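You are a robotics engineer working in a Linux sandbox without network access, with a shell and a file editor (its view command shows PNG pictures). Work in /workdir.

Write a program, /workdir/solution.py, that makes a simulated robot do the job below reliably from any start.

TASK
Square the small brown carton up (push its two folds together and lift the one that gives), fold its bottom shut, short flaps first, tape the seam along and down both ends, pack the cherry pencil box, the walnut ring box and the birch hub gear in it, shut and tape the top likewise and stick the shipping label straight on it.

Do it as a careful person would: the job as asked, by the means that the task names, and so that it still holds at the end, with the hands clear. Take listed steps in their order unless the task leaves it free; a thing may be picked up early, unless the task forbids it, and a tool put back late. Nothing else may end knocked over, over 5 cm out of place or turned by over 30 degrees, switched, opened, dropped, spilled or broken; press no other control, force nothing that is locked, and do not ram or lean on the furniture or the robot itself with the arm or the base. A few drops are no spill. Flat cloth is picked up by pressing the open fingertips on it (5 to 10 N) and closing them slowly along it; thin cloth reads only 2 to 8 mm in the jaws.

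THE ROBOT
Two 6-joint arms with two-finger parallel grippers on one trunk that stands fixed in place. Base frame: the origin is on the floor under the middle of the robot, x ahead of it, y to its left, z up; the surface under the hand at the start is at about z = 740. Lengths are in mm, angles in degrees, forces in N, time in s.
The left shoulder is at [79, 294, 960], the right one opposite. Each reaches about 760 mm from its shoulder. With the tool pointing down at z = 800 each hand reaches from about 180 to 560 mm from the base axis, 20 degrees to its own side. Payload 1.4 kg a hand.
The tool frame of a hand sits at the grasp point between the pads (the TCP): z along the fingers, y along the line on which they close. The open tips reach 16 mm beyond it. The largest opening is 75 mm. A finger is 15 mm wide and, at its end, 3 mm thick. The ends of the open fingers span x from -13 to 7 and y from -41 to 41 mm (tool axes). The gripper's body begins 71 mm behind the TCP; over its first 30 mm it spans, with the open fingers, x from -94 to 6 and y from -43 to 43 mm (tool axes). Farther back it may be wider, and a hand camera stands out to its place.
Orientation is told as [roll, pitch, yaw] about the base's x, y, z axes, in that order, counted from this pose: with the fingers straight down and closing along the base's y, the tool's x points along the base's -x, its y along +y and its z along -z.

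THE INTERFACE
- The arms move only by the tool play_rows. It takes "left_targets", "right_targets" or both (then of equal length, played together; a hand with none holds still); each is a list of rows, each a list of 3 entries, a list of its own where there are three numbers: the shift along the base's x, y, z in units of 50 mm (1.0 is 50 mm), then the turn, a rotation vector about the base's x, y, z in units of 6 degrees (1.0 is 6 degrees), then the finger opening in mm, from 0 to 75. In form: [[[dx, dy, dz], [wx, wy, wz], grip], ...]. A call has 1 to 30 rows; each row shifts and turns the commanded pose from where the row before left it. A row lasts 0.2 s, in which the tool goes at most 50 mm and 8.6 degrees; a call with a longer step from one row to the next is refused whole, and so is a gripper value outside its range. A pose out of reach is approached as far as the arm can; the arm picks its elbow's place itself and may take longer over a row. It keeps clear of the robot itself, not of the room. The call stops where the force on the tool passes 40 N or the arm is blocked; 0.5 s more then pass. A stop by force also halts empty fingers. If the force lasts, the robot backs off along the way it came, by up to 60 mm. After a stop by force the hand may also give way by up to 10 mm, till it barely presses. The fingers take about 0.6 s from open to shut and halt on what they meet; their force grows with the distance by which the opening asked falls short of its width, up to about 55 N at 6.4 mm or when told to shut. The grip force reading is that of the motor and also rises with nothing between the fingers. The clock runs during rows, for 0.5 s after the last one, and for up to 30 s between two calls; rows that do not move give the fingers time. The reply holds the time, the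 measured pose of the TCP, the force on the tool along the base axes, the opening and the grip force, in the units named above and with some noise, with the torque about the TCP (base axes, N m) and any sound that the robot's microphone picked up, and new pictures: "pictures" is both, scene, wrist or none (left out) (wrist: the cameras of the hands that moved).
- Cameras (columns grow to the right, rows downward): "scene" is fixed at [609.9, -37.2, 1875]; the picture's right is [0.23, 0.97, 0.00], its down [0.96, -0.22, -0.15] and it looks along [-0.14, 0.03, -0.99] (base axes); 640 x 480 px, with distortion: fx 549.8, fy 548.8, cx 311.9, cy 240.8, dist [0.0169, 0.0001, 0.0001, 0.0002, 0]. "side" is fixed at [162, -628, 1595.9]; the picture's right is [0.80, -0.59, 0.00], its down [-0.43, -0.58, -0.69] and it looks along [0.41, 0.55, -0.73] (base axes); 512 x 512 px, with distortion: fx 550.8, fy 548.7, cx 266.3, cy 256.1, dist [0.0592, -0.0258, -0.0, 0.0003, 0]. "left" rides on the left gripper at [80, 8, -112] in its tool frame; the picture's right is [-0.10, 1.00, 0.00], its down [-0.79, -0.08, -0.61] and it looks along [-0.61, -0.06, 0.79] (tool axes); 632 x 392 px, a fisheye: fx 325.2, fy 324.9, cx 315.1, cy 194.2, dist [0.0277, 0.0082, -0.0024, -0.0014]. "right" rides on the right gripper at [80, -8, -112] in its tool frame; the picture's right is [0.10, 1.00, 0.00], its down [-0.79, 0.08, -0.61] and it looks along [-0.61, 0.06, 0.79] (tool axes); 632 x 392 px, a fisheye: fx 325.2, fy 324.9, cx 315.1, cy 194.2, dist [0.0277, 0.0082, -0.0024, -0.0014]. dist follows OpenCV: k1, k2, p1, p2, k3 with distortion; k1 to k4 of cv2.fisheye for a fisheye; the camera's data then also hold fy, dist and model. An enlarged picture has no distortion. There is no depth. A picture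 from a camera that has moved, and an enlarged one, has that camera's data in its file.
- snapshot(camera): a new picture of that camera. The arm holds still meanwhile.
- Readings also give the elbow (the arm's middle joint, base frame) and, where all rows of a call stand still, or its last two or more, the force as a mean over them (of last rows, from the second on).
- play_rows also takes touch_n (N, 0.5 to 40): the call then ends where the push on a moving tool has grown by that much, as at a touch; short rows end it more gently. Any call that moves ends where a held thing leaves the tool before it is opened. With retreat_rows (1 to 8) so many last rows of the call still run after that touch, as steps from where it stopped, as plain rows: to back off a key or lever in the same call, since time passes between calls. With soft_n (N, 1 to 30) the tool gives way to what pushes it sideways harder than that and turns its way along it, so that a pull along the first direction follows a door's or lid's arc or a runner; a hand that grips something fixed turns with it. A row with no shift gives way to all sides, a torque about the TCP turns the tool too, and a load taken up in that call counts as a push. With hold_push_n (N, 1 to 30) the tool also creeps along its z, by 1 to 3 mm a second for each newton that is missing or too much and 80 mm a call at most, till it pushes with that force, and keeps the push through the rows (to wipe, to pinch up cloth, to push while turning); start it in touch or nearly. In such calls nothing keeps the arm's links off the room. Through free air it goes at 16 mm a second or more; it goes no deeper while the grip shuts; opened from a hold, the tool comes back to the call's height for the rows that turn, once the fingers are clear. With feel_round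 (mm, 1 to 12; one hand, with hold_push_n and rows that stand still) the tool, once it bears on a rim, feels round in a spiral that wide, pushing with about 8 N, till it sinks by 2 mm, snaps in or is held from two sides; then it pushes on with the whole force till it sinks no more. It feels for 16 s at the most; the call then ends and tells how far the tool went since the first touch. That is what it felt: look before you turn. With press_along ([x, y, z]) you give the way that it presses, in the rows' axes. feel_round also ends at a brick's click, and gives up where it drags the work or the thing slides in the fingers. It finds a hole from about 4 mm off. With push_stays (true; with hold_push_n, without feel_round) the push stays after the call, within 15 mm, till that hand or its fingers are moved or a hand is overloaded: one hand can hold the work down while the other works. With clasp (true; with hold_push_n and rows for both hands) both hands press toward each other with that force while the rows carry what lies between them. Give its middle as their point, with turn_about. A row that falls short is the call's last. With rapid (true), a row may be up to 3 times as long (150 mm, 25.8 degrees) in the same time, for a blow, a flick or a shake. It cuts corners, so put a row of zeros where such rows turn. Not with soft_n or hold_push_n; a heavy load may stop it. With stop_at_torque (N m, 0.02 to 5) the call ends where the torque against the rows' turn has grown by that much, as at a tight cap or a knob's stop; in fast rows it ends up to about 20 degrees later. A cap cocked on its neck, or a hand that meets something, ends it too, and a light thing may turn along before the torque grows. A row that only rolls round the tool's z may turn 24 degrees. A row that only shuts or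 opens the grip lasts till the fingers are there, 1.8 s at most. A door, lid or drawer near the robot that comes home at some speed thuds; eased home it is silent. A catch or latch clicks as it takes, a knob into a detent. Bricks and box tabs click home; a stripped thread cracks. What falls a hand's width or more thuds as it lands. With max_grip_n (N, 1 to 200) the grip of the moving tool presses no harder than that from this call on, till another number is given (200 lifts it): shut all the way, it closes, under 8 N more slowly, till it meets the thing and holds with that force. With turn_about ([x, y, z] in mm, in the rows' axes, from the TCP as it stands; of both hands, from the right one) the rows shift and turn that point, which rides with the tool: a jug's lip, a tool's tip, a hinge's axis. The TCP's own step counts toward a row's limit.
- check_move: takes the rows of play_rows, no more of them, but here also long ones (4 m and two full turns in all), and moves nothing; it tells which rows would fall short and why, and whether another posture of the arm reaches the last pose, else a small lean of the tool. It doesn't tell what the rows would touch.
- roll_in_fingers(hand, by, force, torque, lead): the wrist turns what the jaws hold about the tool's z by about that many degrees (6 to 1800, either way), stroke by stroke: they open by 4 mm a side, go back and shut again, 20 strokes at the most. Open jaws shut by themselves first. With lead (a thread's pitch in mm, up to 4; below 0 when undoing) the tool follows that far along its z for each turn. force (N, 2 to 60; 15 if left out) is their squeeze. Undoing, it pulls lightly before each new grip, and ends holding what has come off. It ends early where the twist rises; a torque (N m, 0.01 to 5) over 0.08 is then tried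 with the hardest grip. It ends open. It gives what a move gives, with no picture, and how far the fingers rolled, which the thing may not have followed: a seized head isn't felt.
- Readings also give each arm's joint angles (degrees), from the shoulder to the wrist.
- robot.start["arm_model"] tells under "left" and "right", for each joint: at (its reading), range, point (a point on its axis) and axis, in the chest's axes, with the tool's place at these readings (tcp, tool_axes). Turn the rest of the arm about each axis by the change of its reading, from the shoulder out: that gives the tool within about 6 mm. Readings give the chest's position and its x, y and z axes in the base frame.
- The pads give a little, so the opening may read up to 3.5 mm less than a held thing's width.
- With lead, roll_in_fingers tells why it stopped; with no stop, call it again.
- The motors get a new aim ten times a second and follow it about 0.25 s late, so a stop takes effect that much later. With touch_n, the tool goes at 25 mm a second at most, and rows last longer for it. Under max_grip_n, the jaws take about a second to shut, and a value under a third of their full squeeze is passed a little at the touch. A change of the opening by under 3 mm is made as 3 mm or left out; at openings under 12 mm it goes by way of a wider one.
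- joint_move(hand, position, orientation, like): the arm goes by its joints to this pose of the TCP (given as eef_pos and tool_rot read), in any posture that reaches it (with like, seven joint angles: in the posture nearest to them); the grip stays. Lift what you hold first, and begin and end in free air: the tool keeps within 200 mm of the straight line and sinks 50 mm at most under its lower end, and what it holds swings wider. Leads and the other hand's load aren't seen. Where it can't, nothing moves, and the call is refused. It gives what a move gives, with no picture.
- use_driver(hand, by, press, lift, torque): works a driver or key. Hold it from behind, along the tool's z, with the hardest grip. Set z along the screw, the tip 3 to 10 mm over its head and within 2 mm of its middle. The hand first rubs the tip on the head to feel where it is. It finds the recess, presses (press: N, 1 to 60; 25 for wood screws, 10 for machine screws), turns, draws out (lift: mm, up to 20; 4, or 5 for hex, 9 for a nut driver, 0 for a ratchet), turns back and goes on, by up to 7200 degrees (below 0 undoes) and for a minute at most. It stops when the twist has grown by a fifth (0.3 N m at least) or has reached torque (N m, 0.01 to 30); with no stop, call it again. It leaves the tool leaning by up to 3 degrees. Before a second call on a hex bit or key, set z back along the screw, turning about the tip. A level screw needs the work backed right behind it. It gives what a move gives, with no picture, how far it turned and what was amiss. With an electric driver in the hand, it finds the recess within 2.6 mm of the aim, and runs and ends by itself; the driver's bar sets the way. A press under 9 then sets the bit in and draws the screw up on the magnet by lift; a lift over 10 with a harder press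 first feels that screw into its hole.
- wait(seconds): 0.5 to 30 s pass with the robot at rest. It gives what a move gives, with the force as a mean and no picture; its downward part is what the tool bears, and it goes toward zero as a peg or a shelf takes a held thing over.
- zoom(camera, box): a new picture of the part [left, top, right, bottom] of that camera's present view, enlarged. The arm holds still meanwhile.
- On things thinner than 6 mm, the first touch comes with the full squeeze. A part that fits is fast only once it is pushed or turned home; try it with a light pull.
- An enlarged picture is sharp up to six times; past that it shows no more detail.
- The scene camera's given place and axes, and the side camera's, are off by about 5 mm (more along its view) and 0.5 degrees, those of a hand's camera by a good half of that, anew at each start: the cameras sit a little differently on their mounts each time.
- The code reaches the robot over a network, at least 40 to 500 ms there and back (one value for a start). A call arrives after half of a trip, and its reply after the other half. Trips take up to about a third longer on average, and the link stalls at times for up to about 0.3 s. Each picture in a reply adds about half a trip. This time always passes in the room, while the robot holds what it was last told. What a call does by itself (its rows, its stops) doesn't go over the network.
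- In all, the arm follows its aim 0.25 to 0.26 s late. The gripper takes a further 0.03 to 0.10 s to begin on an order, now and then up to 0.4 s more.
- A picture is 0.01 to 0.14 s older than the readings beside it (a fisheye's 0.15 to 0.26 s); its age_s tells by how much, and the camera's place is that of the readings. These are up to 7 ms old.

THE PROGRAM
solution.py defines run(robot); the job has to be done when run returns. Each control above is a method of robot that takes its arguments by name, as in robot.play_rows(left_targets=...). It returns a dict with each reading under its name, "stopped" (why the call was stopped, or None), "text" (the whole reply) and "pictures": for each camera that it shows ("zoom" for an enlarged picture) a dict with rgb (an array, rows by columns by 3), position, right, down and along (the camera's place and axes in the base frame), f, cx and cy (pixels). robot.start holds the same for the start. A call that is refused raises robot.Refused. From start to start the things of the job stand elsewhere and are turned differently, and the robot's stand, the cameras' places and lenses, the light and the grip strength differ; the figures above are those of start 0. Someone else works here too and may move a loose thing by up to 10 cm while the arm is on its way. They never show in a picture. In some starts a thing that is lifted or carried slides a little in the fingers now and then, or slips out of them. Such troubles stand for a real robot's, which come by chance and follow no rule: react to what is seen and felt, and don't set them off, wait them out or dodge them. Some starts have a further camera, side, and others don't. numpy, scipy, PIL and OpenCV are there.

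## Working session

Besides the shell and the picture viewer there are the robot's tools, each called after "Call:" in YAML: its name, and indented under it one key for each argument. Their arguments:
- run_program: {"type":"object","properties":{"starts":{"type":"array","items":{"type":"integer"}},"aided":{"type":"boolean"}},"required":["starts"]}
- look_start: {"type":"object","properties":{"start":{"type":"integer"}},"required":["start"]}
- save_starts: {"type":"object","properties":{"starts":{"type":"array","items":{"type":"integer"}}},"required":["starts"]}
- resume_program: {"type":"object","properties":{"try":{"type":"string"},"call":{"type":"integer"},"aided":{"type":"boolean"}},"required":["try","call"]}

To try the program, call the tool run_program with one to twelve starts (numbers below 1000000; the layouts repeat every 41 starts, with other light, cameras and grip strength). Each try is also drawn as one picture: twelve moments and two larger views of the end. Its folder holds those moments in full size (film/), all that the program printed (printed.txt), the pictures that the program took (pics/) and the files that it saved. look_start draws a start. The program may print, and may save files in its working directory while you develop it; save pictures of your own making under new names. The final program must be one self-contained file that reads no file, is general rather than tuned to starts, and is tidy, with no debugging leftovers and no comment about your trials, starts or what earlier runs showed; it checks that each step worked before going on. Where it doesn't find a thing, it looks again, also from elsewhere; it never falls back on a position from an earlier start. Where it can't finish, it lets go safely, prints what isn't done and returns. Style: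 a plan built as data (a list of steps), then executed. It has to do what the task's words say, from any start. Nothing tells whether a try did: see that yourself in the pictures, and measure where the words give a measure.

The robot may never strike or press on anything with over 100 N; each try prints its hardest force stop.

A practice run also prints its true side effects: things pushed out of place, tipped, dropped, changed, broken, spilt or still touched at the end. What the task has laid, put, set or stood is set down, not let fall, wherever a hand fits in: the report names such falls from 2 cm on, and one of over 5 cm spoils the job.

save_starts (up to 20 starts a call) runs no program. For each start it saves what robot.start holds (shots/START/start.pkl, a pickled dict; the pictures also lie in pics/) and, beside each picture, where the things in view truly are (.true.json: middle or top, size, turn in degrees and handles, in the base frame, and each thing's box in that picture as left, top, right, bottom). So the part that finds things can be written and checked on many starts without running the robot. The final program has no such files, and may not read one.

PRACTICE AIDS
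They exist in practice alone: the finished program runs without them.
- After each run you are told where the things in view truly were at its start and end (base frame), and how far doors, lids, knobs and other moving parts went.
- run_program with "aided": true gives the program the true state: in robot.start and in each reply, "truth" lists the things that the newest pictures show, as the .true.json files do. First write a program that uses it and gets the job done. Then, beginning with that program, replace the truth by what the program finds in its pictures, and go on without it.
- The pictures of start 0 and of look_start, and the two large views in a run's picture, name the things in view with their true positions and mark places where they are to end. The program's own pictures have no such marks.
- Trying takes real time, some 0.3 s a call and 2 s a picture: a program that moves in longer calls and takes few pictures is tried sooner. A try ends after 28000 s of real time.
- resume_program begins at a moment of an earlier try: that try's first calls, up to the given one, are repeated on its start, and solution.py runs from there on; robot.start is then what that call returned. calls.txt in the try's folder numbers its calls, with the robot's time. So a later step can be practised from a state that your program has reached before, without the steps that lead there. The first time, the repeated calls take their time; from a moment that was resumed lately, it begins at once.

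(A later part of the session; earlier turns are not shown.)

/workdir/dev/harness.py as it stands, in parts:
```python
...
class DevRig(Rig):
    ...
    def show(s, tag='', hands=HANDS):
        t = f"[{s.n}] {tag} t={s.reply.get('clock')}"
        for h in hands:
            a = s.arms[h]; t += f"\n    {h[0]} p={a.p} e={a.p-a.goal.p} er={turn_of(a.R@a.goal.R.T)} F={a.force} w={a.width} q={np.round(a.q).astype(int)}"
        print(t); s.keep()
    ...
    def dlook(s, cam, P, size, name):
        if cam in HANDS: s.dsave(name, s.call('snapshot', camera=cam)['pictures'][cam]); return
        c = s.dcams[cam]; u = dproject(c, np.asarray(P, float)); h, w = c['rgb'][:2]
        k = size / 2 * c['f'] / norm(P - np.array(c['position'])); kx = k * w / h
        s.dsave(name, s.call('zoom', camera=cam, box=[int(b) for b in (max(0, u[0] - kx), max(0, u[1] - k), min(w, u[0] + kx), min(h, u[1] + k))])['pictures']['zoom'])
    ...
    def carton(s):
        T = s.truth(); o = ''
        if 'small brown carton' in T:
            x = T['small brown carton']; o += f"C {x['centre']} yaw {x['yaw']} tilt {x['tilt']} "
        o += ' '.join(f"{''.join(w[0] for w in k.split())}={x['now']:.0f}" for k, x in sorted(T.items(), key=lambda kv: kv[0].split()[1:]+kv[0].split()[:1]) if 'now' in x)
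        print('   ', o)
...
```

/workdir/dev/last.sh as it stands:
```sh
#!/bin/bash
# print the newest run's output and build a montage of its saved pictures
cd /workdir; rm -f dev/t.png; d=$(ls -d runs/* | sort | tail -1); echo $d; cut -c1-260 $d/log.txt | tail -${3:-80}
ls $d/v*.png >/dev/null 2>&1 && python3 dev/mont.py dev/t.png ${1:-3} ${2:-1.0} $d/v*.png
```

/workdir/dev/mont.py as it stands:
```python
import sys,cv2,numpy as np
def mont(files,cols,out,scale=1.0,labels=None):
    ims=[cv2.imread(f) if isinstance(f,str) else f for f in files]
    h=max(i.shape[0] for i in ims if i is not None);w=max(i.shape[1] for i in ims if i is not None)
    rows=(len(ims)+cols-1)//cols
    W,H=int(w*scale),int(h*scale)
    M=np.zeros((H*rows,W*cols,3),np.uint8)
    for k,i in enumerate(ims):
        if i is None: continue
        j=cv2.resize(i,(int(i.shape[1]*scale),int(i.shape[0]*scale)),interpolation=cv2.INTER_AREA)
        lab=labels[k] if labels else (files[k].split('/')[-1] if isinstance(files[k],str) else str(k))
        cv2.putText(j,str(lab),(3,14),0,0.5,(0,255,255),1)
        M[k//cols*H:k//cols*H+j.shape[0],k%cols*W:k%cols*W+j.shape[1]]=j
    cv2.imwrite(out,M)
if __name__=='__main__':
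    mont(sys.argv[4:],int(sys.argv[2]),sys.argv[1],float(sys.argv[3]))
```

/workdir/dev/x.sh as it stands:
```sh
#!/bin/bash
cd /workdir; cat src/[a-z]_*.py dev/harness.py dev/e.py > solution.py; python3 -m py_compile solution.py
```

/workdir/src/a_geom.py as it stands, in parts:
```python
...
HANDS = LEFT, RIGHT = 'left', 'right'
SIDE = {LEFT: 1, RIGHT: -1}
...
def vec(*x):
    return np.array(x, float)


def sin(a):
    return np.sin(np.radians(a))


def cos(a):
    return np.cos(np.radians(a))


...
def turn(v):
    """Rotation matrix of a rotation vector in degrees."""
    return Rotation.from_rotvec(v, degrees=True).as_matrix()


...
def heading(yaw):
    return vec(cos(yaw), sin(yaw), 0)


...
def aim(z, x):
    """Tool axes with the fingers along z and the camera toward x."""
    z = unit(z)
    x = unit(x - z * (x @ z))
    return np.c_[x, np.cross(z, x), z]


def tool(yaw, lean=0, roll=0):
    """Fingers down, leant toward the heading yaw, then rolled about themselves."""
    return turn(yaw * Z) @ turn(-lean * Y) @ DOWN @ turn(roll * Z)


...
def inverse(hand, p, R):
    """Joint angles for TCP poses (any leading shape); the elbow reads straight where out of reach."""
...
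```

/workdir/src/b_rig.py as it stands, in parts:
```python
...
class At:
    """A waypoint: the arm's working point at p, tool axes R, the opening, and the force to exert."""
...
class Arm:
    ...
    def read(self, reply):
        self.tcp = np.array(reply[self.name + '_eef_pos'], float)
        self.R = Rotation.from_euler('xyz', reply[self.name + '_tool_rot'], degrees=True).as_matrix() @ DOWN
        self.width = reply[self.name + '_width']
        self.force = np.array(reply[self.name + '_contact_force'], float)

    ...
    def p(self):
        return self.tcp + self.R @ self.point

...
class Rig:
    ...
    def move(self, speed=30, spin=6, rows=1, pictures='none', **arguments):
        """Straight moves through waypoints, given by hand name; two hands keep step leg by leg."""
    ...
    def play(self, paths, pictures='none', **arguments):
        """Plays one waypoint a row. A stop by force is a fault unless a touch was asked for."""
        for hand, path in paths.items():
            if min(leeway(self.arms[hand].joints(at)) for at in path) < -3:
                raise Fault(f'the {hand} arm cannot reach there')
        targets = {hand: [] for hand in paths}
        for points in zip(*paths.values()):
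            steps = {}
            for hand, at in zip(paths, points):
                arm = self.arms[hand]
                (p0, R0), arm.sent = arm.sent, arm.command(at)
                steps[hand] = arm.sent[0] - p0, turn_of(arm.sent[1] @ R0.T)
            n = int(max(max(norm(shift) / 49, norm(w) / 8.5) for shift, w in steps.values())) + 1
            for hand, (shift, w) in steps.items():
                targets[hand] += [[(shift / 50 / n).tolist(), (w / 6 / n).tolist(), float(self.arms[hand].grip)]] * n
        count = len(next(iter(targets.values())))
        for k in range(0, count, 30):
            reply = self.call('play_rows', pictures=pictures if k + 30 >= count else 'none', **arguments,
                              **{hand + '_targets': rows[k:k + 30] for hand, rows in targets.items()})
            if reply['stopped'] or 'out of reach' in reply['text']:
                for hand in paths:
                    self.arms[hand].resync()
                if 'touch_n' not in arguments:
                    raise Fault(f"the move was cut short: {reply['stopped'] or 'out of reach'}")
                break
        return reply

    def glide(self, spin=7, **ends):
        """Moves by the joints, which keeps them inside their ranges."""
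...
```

```bash
cd /workdir; dev/last.sh 3 0.6
```

```text
runs/027_start22
[31] at t=56.2
    l p=[335.4 148.7 865.2] e=[-0.7  0.3 -0.8] er=[ 0.   0.6 -0.4] F=[-2.8  1.   1.1] w=39.7 q=[  7  -7 157 -16  42 -36]
    r p=[ 481.7 -151.1  862.1] e=[-2.2 -0.7 -3.9] er=[-0.1  0.4  0.4] F=[ 5.8 -2.6 -0.4] w=40.0 q=[  1  40  87  51  28 -88]
    C [359.0, 54.0, 866.0] yaw -75.0 tilt 90 bbf=-8 fbf=0 lbf=0 rbf=0 ftf=1 ltf=-1 rtf=1 bw=152 lw=28 rw=28
   [34] >> ['stopped in row 4 (right hand): the held thing left the tool; the commanded pose is now the measured one'] stopped in row 4 (right hand): the held thing left the tool; the commanded pose is now the measured one
t call last):
  File "solution.py", line 380, in run
    try: exp(robot)
         ~~~^^^^^^^
  File "solution.py", line 393, in exp
    b.move(8,**seq(pose(40,18,t=.4),pose(55,20,t=.8),pose(90,30))); b.show('90'); see('90')
    ~~~~~~^^^^^^^^^^^^^^^^^^^^^^^^^^^^^^^^^^^^^^^^^^^^^^^^^^^^^^^^
  File "solution.py", line 273, in move
    return self.play(paths, pictures, **arguments)
           ~~~~~~~~~^^^^^^^^^^^^^^^^^^^^^^^^^^^^^^
  File "solution.py", line 298, in play
    raise Fault(f"the move was cut short: {reply['stopped'] or 'out of reach'}")
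<run_path>.Fault: the move was cut short: stopped in row 4 (right hand): the held thing left the tool; the commanded pose is now the measured one
```

View /workdir/dev/t.png

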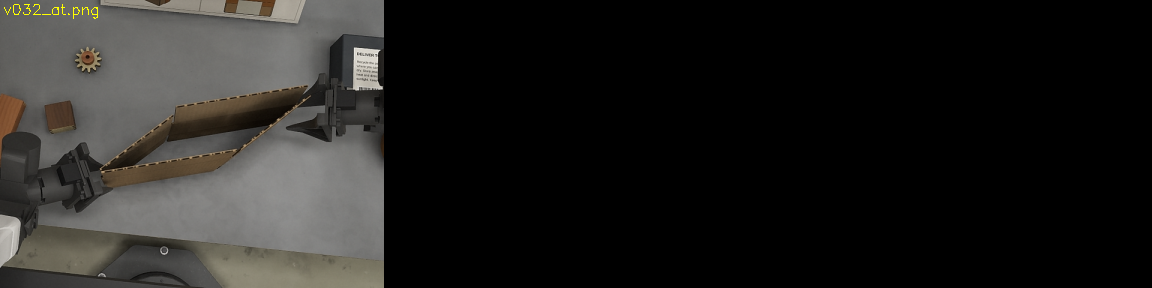

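```bash
cd /workdir; python3 - <<'E'
s=open('src/b_rig.py').read()
s=s.replace("""        targets = {hand: [] for hand in paths}
""","""        targets = {hand: [] for hand in paths}
        for hand in paths:
            self.arms[hand].q = inverse(hand, self.arms[hand].tcp, self.arms[hand].R)
""")
open('src/b_rig.py','w').write(s)
E
cd dev; cat > e.py <<'E'
def exp(robot):
    b = DevRig(robot,('023_start22',6)); L,R_=b.left,b.right; O=0*Z
    C=vec(445,68,740); U=heading(-90); V=np.cross(Z,U)
    def P(u,v,z): return C+u*U+v*V+z*Z
    def see(n,cam='scene'): b.dlook(cam,P(0,0,80),520,n); b.carton()
    def at(t,push,s=None):
        lean=np.interp(t,[20,45,80,150],[0,10,30,30]); fw=np.interp(t,[20,45,80],[0,20,38]); f=lean+17
        s=np.interp(t,[10,40,90,150],[2,18,22,22]) if s is None else s
        R=turn(-lean*V)@turn(fw*U)@tool(0)
        return At(P(112+150*cos(t),10,3+150*sin(t))+s*(sin(f)*U-cos(f)*Z)+3*(cos(f)*U+sin(f)*Z),R,0,push)
    ff=lambda t:-np.interp(t,[10,16,25,35,60,75],[22,18,11,7,2,1])*U
    b.move(rows=4,right=At(P(116+150*cos(9),0,1+150*sin(9))))
    b.move(right=[at(t,ff(t)) for t in (11,13,16,20,25,30,35,40)]); b.show('40',[RIGHT])
    b.move(right=[at(t,ff(t)) for t in (45,50,55,60,65,70)]); b.show('70',[RIGHT]); see('70')
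    b.move(8,right=[at(t,ff(t)) for t in (75,80)]); b.show('80',[RIGHT]); see('80')
    b.move(rows=3,right=At(push=-4*Z)); b.show('press',[RIGHT]); see('press')
    b.move(rows=3,left=At(push=O)); b.move(left=[At(P(-150,0,20)),At(P(-190,-50,200))]); see('free')
    b.move(12,right=[at(t,-4*Z) for t in (90,100,110,120)]); b.show('120',[RIGHT]); see('120')
    b.move(12,right=[at(t,-3*Z) for t in (130,140,148)]); b.show('148',[RIGHT]); see('148')
    b.move(15,right=[at(t,O) for t in (135,120,105,90,75)]+[At(P(200,0,190))]); b.show('back',[RIGHT]); see('back')
E
./x.sh; python3 dry.py
```

```text
line 12: r n=4 lee=39(J4) trunk=161 table=8 dq=1 | arms=320
line 13: r n=8 lee=33(J4) trunk=151 table=30 dq=5 | arms=289
line 14: r n=6 lee=46(J4) trunk=147 table=93 dq=4 | arms=209
line 15: r n=4 lee=43(J5) trunk=140 table=130 dq=2 | arms=178
line 16: r n=3 lee=43(J5) trunk=140 table=136 dq=0 | arms=178
line 17: l n=3 lee=51(J4) trunk=163 table=-5 dq=0 | arms=178
line 17: l n=9 lee=14(J4) trunk=144 table=7 dq=5 | arms=200
line 18: r n=12 lee=21(J4) trunk=131 table=117 dq=4 | arms=113
line 19: r n=8 lee=-12(J3) trunk=112 table=89 dq=13 | arms=79
line 20: r n=18 lee=-1(J3) trunk=124 table=93 dq=15 | arms=84
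```

```bash
cd /workdir/dev; sed -i 's/np.interp(t,\[20,45,80,150\],\[0,10,30,30\])/np.interp(t,[20,45,80,105,130,150],[0,10,30,28,10,-5])/; s/f=lean+17/f=max(lean+17,t-90)/' e.py; ./x.sh; python3 dry.py | tail -3
```

```text
line 18: r n=12 lee=34(J4) trunk=131 table=114 dq=3 | arms=148
line 19: r n=6 lee=43(J4) trunk=120 table=72 dq=5 | arms=149
line 20: r n=19 lee=32(J4) trunk=122 table=83 dq=7 | arms=148
```

Call:
resume_program:
  try: "023_start22"
  call: 6
  aided: true

```text
start 22: the program ran to its end; ended at 36 s after 17 calls; force stops 0; side effects: none; picture: runs/028_start22/film.png
truly, at the start (base frame, mm): small brown carton middle [445.0, 52.0, 742.0], turned -90.0 degrees; cherry pencil box middle [417.0, 385.0, 757.0], turned -13.0 degrees; small brown carton inside top [400.0, 52.0, 818.0], turned -90.0 degrees; walnut ring box middle [461.0, 268.0, 760.0], turned 17.0 degrees; birch hub gear middle [591.0, 228.0, 754.0], turned -50.0 degrees; shipping label middle [590.0, -333.0, 815.0], turned -90.0 degrees; small brown carton back bottom flap middle [356.0, -98.0, 751.0], turned to 0.0 degrees (shut 90.0, open 0.0); small brown carton right bottom flap middle [360.0, -133.0, 744.0], turned to -0.0 degrees (shut 90.0, open 0.0); small brown carton front bottom flap middle [356.0, 52.0, 742.0], turned to 0.0 degrees (shut 90.0, open 0.0); small brown carton back wall middle [445.0, -98.0, 751.0], turned to 178.0 degrees (shut 90.0, open 0.0); small brown carton left bottom flap middle [360.0, 87.0, 748.0], turned to 0.0 degrees (shut 90.0, open 0.0); small brown carton right wall middle [445.0, -133.0, 744.0], turned to 2.0 degrees (shut 90.0, open 0.0); small brown carton left wall middle [445.0, 87.0, 748.0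], turned to 2.0 degrees (shut 90.0, open 0.0); small brown carton back top flap middle [534.0, -98.0, 751.0], turned to 0.0 degrees (shut 90.0, open 0.0); small brown carton right top flap middle [530.0, -133.0, 744.0], turned to -0.0 degrees (shut 90.0, open 0.0); small brown carton front top flap middle [534.0, 52.0, 742.0], turned to 0.0 degrees (shut 90.0, open 0.0)
truly, at the end (base frame, mm): small brown carton middle [448.0, 119.0, 748.0], turned -92.0 degrees; cherry pencil box middle [417.0, 385.0, 757.0], turned -13.0 degrees; small brown carton inside top [404.0, 116.0, 825.0], turned -92.0 degrees; walnut ring box middle [462.0, 274.0, 760.0], turned 14.0 degrees; birch hub gear middle [592.0, 230.0, 754.0], turned -53.0 degrees; shipping label middle [590.0, -333.0, 815.0], turned -90.0 degrees; small brown carton back wall middle [444.0, -30.0, 771.0], turned to 169.4 degrees (shut 90.0, open 0.0); small brown carton right wall middle [443.0, -66.0, 751.0], turned to 10.6 degrees (shut 90.0, open 0.0); small brown carton back bottom flap middle [355.0, -27.0, 771.0], turned to 0.0 degrees (shut 90.0, open 0.0); small brown carton right bottom flap middle [358.0, -63.0, 751.0], turned to -0.0 degrees (shut 90.0, open 0.0); small brown carton back top flap middle [533.0, -33.0, 771.0], turned to 0.0 degrees (shut 90.0, open 0.0); small brown carton right top flap middle [528.0, -68.0, 751.0], turned to -0.0 degrees (shut 90.0, open 0.0); small brown carton left bottom flap middle [365.0, 157.0, 768.0], turned to 0.0 degrees (shut 90.0, open 0.0); small brown carton left wall middle [450.0, 154.0, 768.0], turned to 10.6 degrees (shut 90.0, open 0.0); small brown carton front bottom flap middle [360.0, 121.0, 748.0], turned to 0.1 degrees (shut 90.0, open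 0.0); small brown carton left top flap middle [534.0, 152.0, 768.0], turned to 0.0 degrees (shut 90.0, open 0.0)
truly, parts that move: small brown carton back bottom flap turns from 90 (shut) to 0 (open) degrees: 0 at the start, 0 to 0 on the way, 0 at the end; small brown carton right bottom flap turns from 90 (shut) to 0 (open) degrees: -0 at the start, -0 to -0 on the way, -0 at the end; small brown carton front bottom flap turns from 90 (shut) to 0 (open) degrees: 0 at the start, 0 to 0.1 on the way, 0.1 at the end; small brown carton back wall turns from 90 (shut) to 0 (open) degrees: 178 at the start, 117.2 to 178 on the way, 169.4 at the end; small brown carton left bottom flap turns from 90 (shut) to 0 (open) degrees: 0 at the start, 0 to 0 on the way, 0 at the end; small brown carton right wall turns from 90 (shut) to 0 (open) degrees: 2 at the start, 2 to 62.8 on the way, 10.6 at the end; small brown carton left wall turns from 90 (shut) to 0 (open) degrees: 2 at the start, 2 to 62.8 on the way, 10.6 at the end; small brown carton back top flap turns from 90 (shut) to 0 (open) degrees: 0 at the start, 0 to 0 on the way, 0 at the end
```

```bash
cd /workdir; dev/last.sh 4 0.6
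```

```text
runs/028_start22
[8] 40 t=14.6
    r p=[ 453.9 -166.5  825.3] e=[-1.1  2.7  0.9] er=[0.7 0.7 1.1] F=[ 5.3 -4.   2. ] w=0.0 q=[ 22  34  93  41 103  20]
[9] 70 t=16.5
    r p=[ 455.6 -124.3  876.4] e=[  0.6 -13.3   5.8] er=[-3.  -0.1 -0.3] F=[-2.7 -7.3  1.7] w=0.0 q=[ 38  33  90  42 127  26]
    C [448.0, 69.0, 742.0] yaw -90.0 tilt 0 bbf=0 fbf=0 lbf=0 rbf=-0 btf=0 ltf=0 rtf=-0 bw=126 lw=54 rw=54
[11] 80 t=18.4
    r p=[ 457.8 -103.7  890.1] e=[  2.8 -16.1  11.6] er=[-3.7 -0.9 -0.7] F=[-3.  -9.3  2.2] w=0.0 q=[ 43  36  86  44 135  27]
    C [449.0, 68.0, 742.0] yaw -89.0 tilt 0 bbf=0 fbf=0 lbf=0 rbf=-0 btf=0 ltf=0 rtf=-0 bw=117 lw=63 rw=63
[13] press t=20.1
    r p=[ 457.7 -104.8  888. ] e=[  2.7 -17.2   9.5] er=[-4.3 -0.8 -0.8] F=[-2.7 -7.9  7.1] w=0.0 q=[ 43  36  86  44 135  27]
    C [449.0, 68.0, 742.0] yaw -89.0 tilt 0 bbf=0 fbf=0 lbf=0 rbf=-0 btf=0 ltf=0 rtf=-0 bw=118 lw=62 rw=62
    C [448.0, 109.0, 748.0] yaw -91.0 tilt 3 bbf=0 fbf=0 lbf=0 rbf=-0 btf=0 ftf=0 rtf=-0 bw=159 lw=21 rw=21
[18] 120 t=28.0
    r p=[444.8  11.3 839.8] e=[-10.2  -4.8 -16.6] er=[-1.5  3.5  0.4] F=[-0.5 -2.   0.8] w=0.0 q=[ 49  47  68  48 128  38]
    C [448.0, 109.0, 748.0] yaw -91.0 tilt 3 bbf=0 fbf=0 lbf=0 rbf=-0 btf=0 ftf=0 rtf=-0 bw=159 lw=21 rw=21
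[20] 148 t=30.3
    r p=[441.5  47.1 789.8] e=[-13.5 -15.9 -23.6] er=[-4.4  3.6  0.5] F=[ 3.5  5.2 -1.8] w=0.0 q=[ 48  45  83  23 115  43]
    C [448.0, 119.0, 748.0] yaw -92.0 tilt 3 bbf=0 fbf=0 lbf=0 rbf=-0 btf=0 ftf=0 ltf=0 bw=169 lw=11 rw=11
[22] back t=35.2
    r p=[ 447.4 -130.7  928.3] e=[ 2.4  1.3 -1.7] er=[ 0.4 -0.4 -0.1] F=[3.3 4.1 0.5] w=0.0 q=[ 38  24  90  48 131  23]
    C [448.0, 119.0, 748.0] yaw -92.0 tilt 3 bbf=0 fbf=0 lbf=0 rbf=-0 btf=0 ltf=0 rtf=-0 bw=169 lw=11 rw=11
```

View /workdir/dev/t.png

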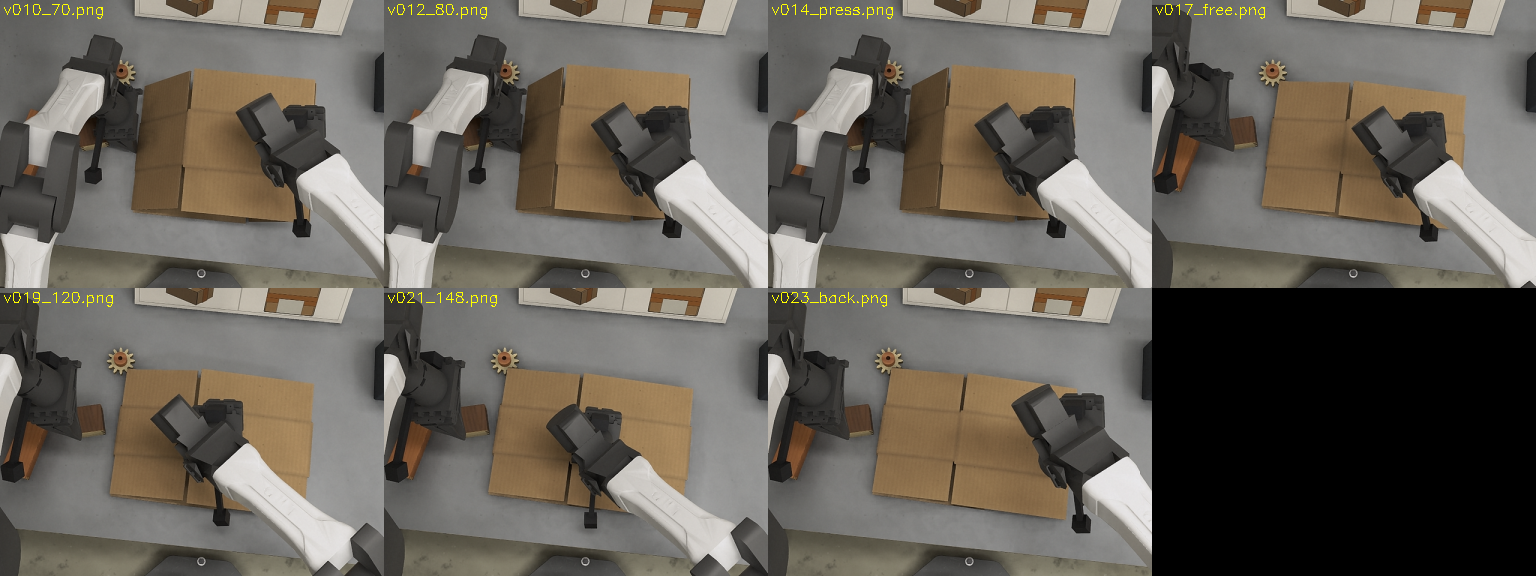

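```bash
cd /workdir
cd dev; cat > e.py <<'E'
def exp(robot):
    b = DevRig(robot,('026_start22',28)); L,R_=b.left,b.right; O=0*Z
    M0=vec(410,-1,866); M1=vec(410,0,866)
    def see(n,c=M1): b.dlook('scene',c,520,n); b.carton()
    def pose(th,extra=0,dz=0,t=1):
        D=heading(-63.7+t*(-70+63.7)); N=np.cross(Z,D); M=M0+t*(M1-M0); d=np.sqrt(220**2+150**2+66000*cos(th))/2+2+extra; o={}
        for h in HANDS:
            n=SIDE[h]*D; f=cos(45)*N-sin(45)*Z
            o[h]=At(M-n*(d+3)+30*f+dz*Z,aim(cos(17)*f+sin(17)*n,-sin(45)*N-cos(45)*Z),0)
        return o
    def seq(*ps): return {h:[p[h] for p in ps] for h in HANDS}
    b.glide(**pose(28,45,60,0))
    b.move(**pose(28,25,0,0)); b.move(10,**pose(28,5,0,0)); b.show('at'); see('at')
    b.move(8,**seq(pose(45,t=.2),pose(60,t=.4),pose(90))); b.show('90'); see('90')
    b.move(8,**pose(130)); b.show('130'); see('130')
    b.move(10,**pose(55)); b.show('rel'); see('rel')
    b.move(10,**pose(148)); b.show('148'); see('148')
    b.move(10,**pose(65)); b.show('rel'); see('rel')
E
./x.sh; python3 dry.py
```

```text
line 12: l n=7 lee=23(J3) trunk=52 table=162 dq=6 | r n=7 lee=39(J4) trunk=88 table=162 dq=5 | arms=431
line 13: l n=3 lee=16(J3) trunk=8 table=102 dq=8 | r n=3 lee=55(J5) trunk=145 table=102 dq=5 | arms=391
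line 13: l n=3 lee=17(J3) trunk=9 table=102 dq=2 | r n=3 lee=57(J5) trunk=146 table=102 dq=1 | arms=351
line 14: l n=8 lee=21(J3) trunk=17 table=102 dq=2 | r n=8 lee=53(J3) trunk=139 table=102 dq=2 | arms=248
line 15: l n=7 lee=31(J3) trunk=47 table=102 dq=1 | r n=7 lee=52(J3) trunk=138 table=102 dq=1 | arms=151
line 16: l n=9 lee=24(J3) trunk=34 table=102 dq=2 | r n=9 lee=52(J3) trunk=138 table=102 dq=1 | arms=169
line 17: l n=11 lee=25(J3) trunk=37 table=102 dq=2 | r n=11 lee=52(J3) trunk=138 table=102 dq=2 | arms=104
line 18: l n=10 lee=25(J3) trunk=37 table=102 dq=2 | r n=10 lee=52(J3) trunk=138 table=102 dq=2 | arms=123
```

```bash
cd /workdir/dev; sed -i 's/cos(45)/cos(52)/g; s/sin(45)/sin(52)/g' e.py; ./x.sh; python3 dry.py | cut -c1-60 | sed -n 2,3p
```

```text
line 13: l n=3 lee=20(J3) trunk=23 table=100 dq=7 | r n=3 le
line 13: l n=3 lee=21(J3) trunk=24 table=100 dq=1 | r n=3 le
```

Call:
resume_program:
  try: "026_start22"
  call: 28
  aided: true

```text
start 22: the program ran to its end; ended at 68 s after 14 calls; force stops 0; side effects: none; picture: runs/029_start22/film.png
truly, at the start (base frame, mm): small brown carton middle [445.0, 52.0, 742.0], turned -90.0 degrees; cherry pencil box middle [417.0, 385.0, 757.0], turned -13.0 degrees; small brown carton inside top [400.0, 52.0, 818.0], turned -90.0 degrees; walnut ring box middle [461.0, 268.0, 760.0], turned 17.0 degrees; birch hub gear middle [591.0, 228.0, 754.0], turned -50.0 degrees; shipping label middle [590.0, -333.0, 815.0], turned -90.0 degrees; small brown carton back bottom flap middle [356.0, -98.0, 751.0], turned to 0.0 degrees (shut 90.0, open 0.0); small brown carton right bottom flap middle [360.0, -133.0, 744.0], turned to -0.0 degrees (shut 90.0, open 0.0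); small brown carton front bottom flap middle [356.0, 52.0, 742.0], turned to 0.0 degrees (shut 90.0, open 0.0); small brown carton back wall middle [445.0, -98.0, 751.0], turned to 178.0 degrees (shut 90.0, open 0.0); small brown carton left bottom flap middle [360.0, 87.0, 748.0], turned to 0.0 degrees (shut 90.0, open 0.0); small brown carton right wall middle [445.0, -133.0, 744.0], turned to 2.0 degrees (shut 90.0, open 0.0); small brown carton left wall middle [445.0, 87.0, 748.0], turned to 2.0 degrees (shut 90.0, open 0.0); small brown carton back top flap middle [534.0, -98.0, 751.0], turned to 0.0 degrees (shut 90.0, open 0.0); small brown carton right top flap middle [530.0, -133.0, 744.0], turned to -0.0 degrees (shut 90.0, open 0.0); small brown carton front top flap middle [534.0, 52.0, 742.0], turned to 0.0 degrees (shut 90.0, open 0.0)
truly, at the end (base frame, mm): small brown carton middle [338.0, 17.0, 866.0], turned -106.0 degrees; cherry pencil box middle [417.0, 385.0, 757.0], turned -13.0 degrees; small brown carton inside top [412.0, -4.0, 911.0], turned -106.0 degrees; walnut ring box middle [461.0, 268.0, 760.0], turned 17.0 degrees; birch hub gear middle [591.0, 228.0, 754.0], turned -50.0 degrees; shipping label middle [590.0, -333.0, 815.0], turned -90.0 degrees; small brown carton right wall middle [383.0, -107.0, 866.0], turned to 93.2 degrees (shut 90.0, open 0.0); small brown carton left wall middle [444.0, 108.0, 866.0], turned to 93.2 degrees (shut 90.0, open 0.0); small brown carton left top flap middle [444.0, 109.0, 782.0], turned to -1.3 degrees (shut 90.0, open 0.0); small brown carton right top flap middle [383.0, -106.0, 782.0], turned to 1.3 degrees (shut 90.0, open 0.0); small brown carton right bottom flap middle [383.0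, -107.0, 951.0], turned to 0.0 degrees (shut 90.0, open 0.0); small brown carton back wall middle [488.0, -16.0, 866.0], turned to 86.8 degrees (shut 90.0, open 0.0); small brown carton left bottom flap middle [443.0, 107.0, 951.0], turned to 1.4 degrees (shut 90.0, open 0.0); small brown carton back top flap middle [487.0, -16.0, 778.0], turned to 0.9 degrees (shut 90.0, open 0.0); small brown carton front top flap middle [338.0, 17.0, 778.0], turned to 0.5 degrees (shut 90.0, open 0.0); small brown carton back bottom flap middle [493.0, -18.0, 955.0], turned to -7.8 degrees (shut 90.0, open 0.0)
truly, parts that move: small brown carton back bottom flap turns from 90 (shut) to 0 (open) degrees: 0 at the start, -7.8 to 0 on the way, -7.8 at the end; small brown carton right bottom flap turns from 90 (shut) to 0 (open) degrees: -0 at the start, -0 to -0 on the way, 0 at the end; small brown carton front bottom flap turns from 90 (shut) to 0 (open) degrees: 0 at the start, 0 to 0.2 on the way, 0.2 at the end; small brown carton back wall turns from 90 (shut) to 0 (open) degrees: 178 at the start, 45 to 178 on the way, 86.8 at the end; small brown carton left bottom flap turns from 90 (shut) to 0 (open) degrees: 0 at the start, 0 to 7 on the way, 1.4 at the end; small brown carton right wall turns from 90 (shut) to 0 (open) degrees: 2 at the start, 2 to 135 on the way, 93.2 at the end; small brown carton left wall turns from 90 (shut) to 0 (open) degrees: 2 at the start, 2 to 135 on the way, 93.2 at the end; small brown carton back top flap turns from 90 (shut) to 0 (open) degrees: 0 at the start, -0.8 to 1.9 on the way, 0.9 at the end
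```

```bash
cd /workdir; dev/last.sh 3 0.6
```

```text
runs/029_start22
[31] at t=53.2
    l p=[344.8 176.9 842.5] e=[ 2.3 -0.3  0.1] er=[-0.1 -0.   0. ] F=[-1.8  2.8  0.4] w=0.0 q=[ 29  -9 151   1 109  43]
    r p=[ 510.6 -164.5  838.9] e=[-0.  -1.6 -3.4] er=[-0.1  0.4  0.3] F=[ 5.7 -0.7 -0.3] w=0.0 q=[  8  30 103  16  62 -16]
    C [359.0, 54.0, 866.0] yaw -75.0 tilt 90 bbf=-8 lbf=0 rbf=0 btf=-1 ftf=1 ltf=-1 rtf=1 bw=152 lw=28 rw=28
[33] 90 t=55.9
    l p=[381.9 144.1 839.3] e=[ 1.8  8.  -3.1] er=[0.9 0.4 1.4] F=[-3.   5.   2.4] w=0.0 q=[ 31   2 141  -2 106  40]
    r p=[ 478.7 -131.1  840.5] e=[ 4.1 -7.7 -1.9] er=[-0.8 -0.2 -0.8] F=[ 5.8 -2.4 -0.7] w=0.0 q=[ 16  23 115   6  70  -4]
    C [341.0, 22.0, 867.0] yaw -102.0 tilt 90 bbf=-8 lbf=0 rbf=0 btf=0 ftf=-0 ltf=-1 rtf=1 bw=94 lw=86 rw=86
[35] 130 t=58.4
    l p=[399.1  98.  839.2] e=[ 2.3  7.7 -3.1] er=[0.7 0.2 1.6] F=[-2.2  6.3  0.9] w=0.0 q=[ 37  10 132   1 109  44]
    r p=[460.7 -85.6 839.3] e=[ 2.8 -7.9 -3.1] er=[-0.5  0.1 -0.9] F=[ 4.  -1.3  0.4] w=0.0 q=[ 23  22 116   3  75   2]
    C [342.0, -17.0, 866.0] yaw -112.0 tilt 90 bbf=-8 lbf=4 rbf=0 btf=0 ftf=-0 ltf=-1 rtf=1 bw=52 lw=128 rw=128
[37] rel t=61.3
    l p=[370.7 164.4 842.1] e=[ 1.4 -1.6 -0.3] er=[0.1 0.  0.2] F=[ 2.6 -3.2 -1.3] w=0.0 q=[ 26  -3 147  -3 103  36]
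    r p=[ 485.2 -152.8  841.4] e=[-0.3  0.6 -0.9] er=[ 0.2 -0.  -0.7] F=[-4.7  0.1  0.7] w=0.0 q=[ 11  23 113   8  67  -8]
    C [338.0, 21.0, 866.0] yaw -101.0 tilt 90 bbf=-8 lbf=2 rbf=0 btf=0 ftf=-0 ltf=-1 rtf=1 bw=96 lw=84 rw=84
[39] 148 t=64.6
    l p=[411.6  93.5 841.2] e=[ 6.9 25.1 -1.2] er=[2.5 0.  4.6] F=[-4.5 12.6  4.8] w=0.0 q=[ 39  14 127   3 111  46]
    r p=[461.6 -80.3 839.7] e=[ 11.7 -24.5  -2.7] er=[-2.5 -0.8 -2.2] F=[ -1.9 -10.2   3.1] w=0.0 q=[ 27  23 115   3  77   5]
    C [349.0, -22.0, 866.0] yaw -115.0 tilt 90 fbf=0 lbf=7 rbf=0 btf=2 ftf=-0 ltf=-1 rtf=1 bw=45 lw=135 rw=135
[41] rel t=67.7
    l p=[372.1 157.6 842.6] e=[ 0.2 -1.1  0.2] er=[-0.   0.1  0.4] F=[ 2.6 -2.4 -1.5] w=0.0 q=[ 28  -2 145  -3 104  37]
    r p=[ 484.  -147.3  842. ] e=[ 1.2 -1.3 -0.4] er=[ 0.1 -0.3 -0.4] F=[-4.  -0.2  0.4] w=0.0 q=[ 12  23 114   7  68  -7]
    C [338.0, 17.0, 866.0] yaw -106.0 tilt 90 bbf=-8 lbf=1 rbf=0 btf=1 ftf=0 ltf=-1 rtf=1 bw=87 lw=93 rw=93
```

View /workdir/dev/t.png

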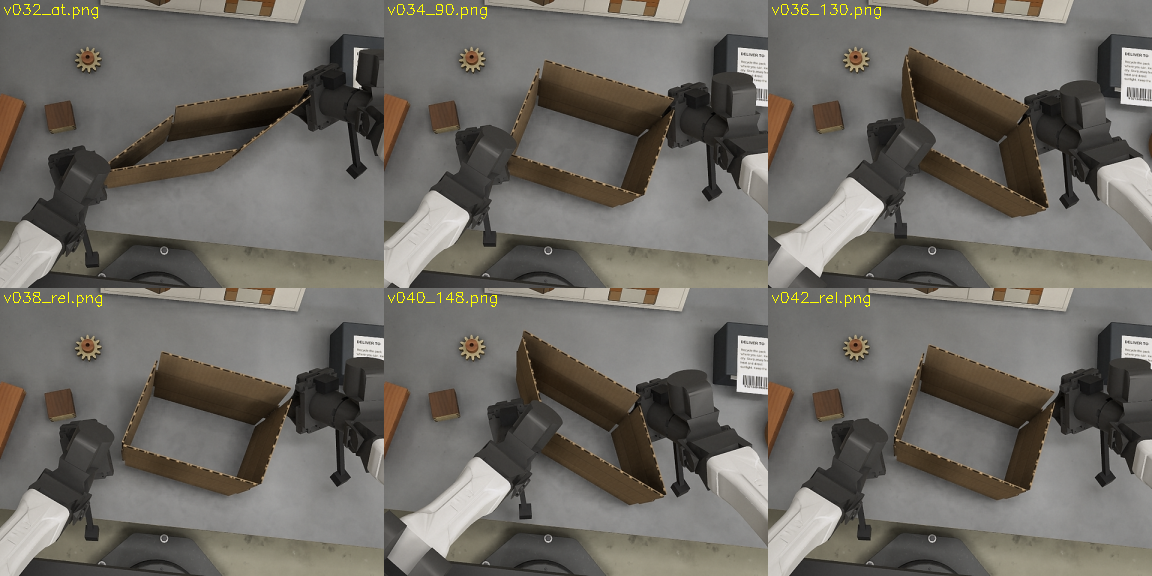

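```bash
cd /workdir; ls; ls src dev
```

```text
__pycache__
dev
pics
runs
shots
solution.py
src
start0
dev:
L.py
dry.py
e.py
harness.py
kin.py
last.sh
lay.py
lib0.py
lib1.py
m0.png
m1.png
mk.sh
mont.py
q.py
rect.py
s1.py
s2.py
s3.py
t.png
x.sh

src:
a_geom.py
b_rig.py
```

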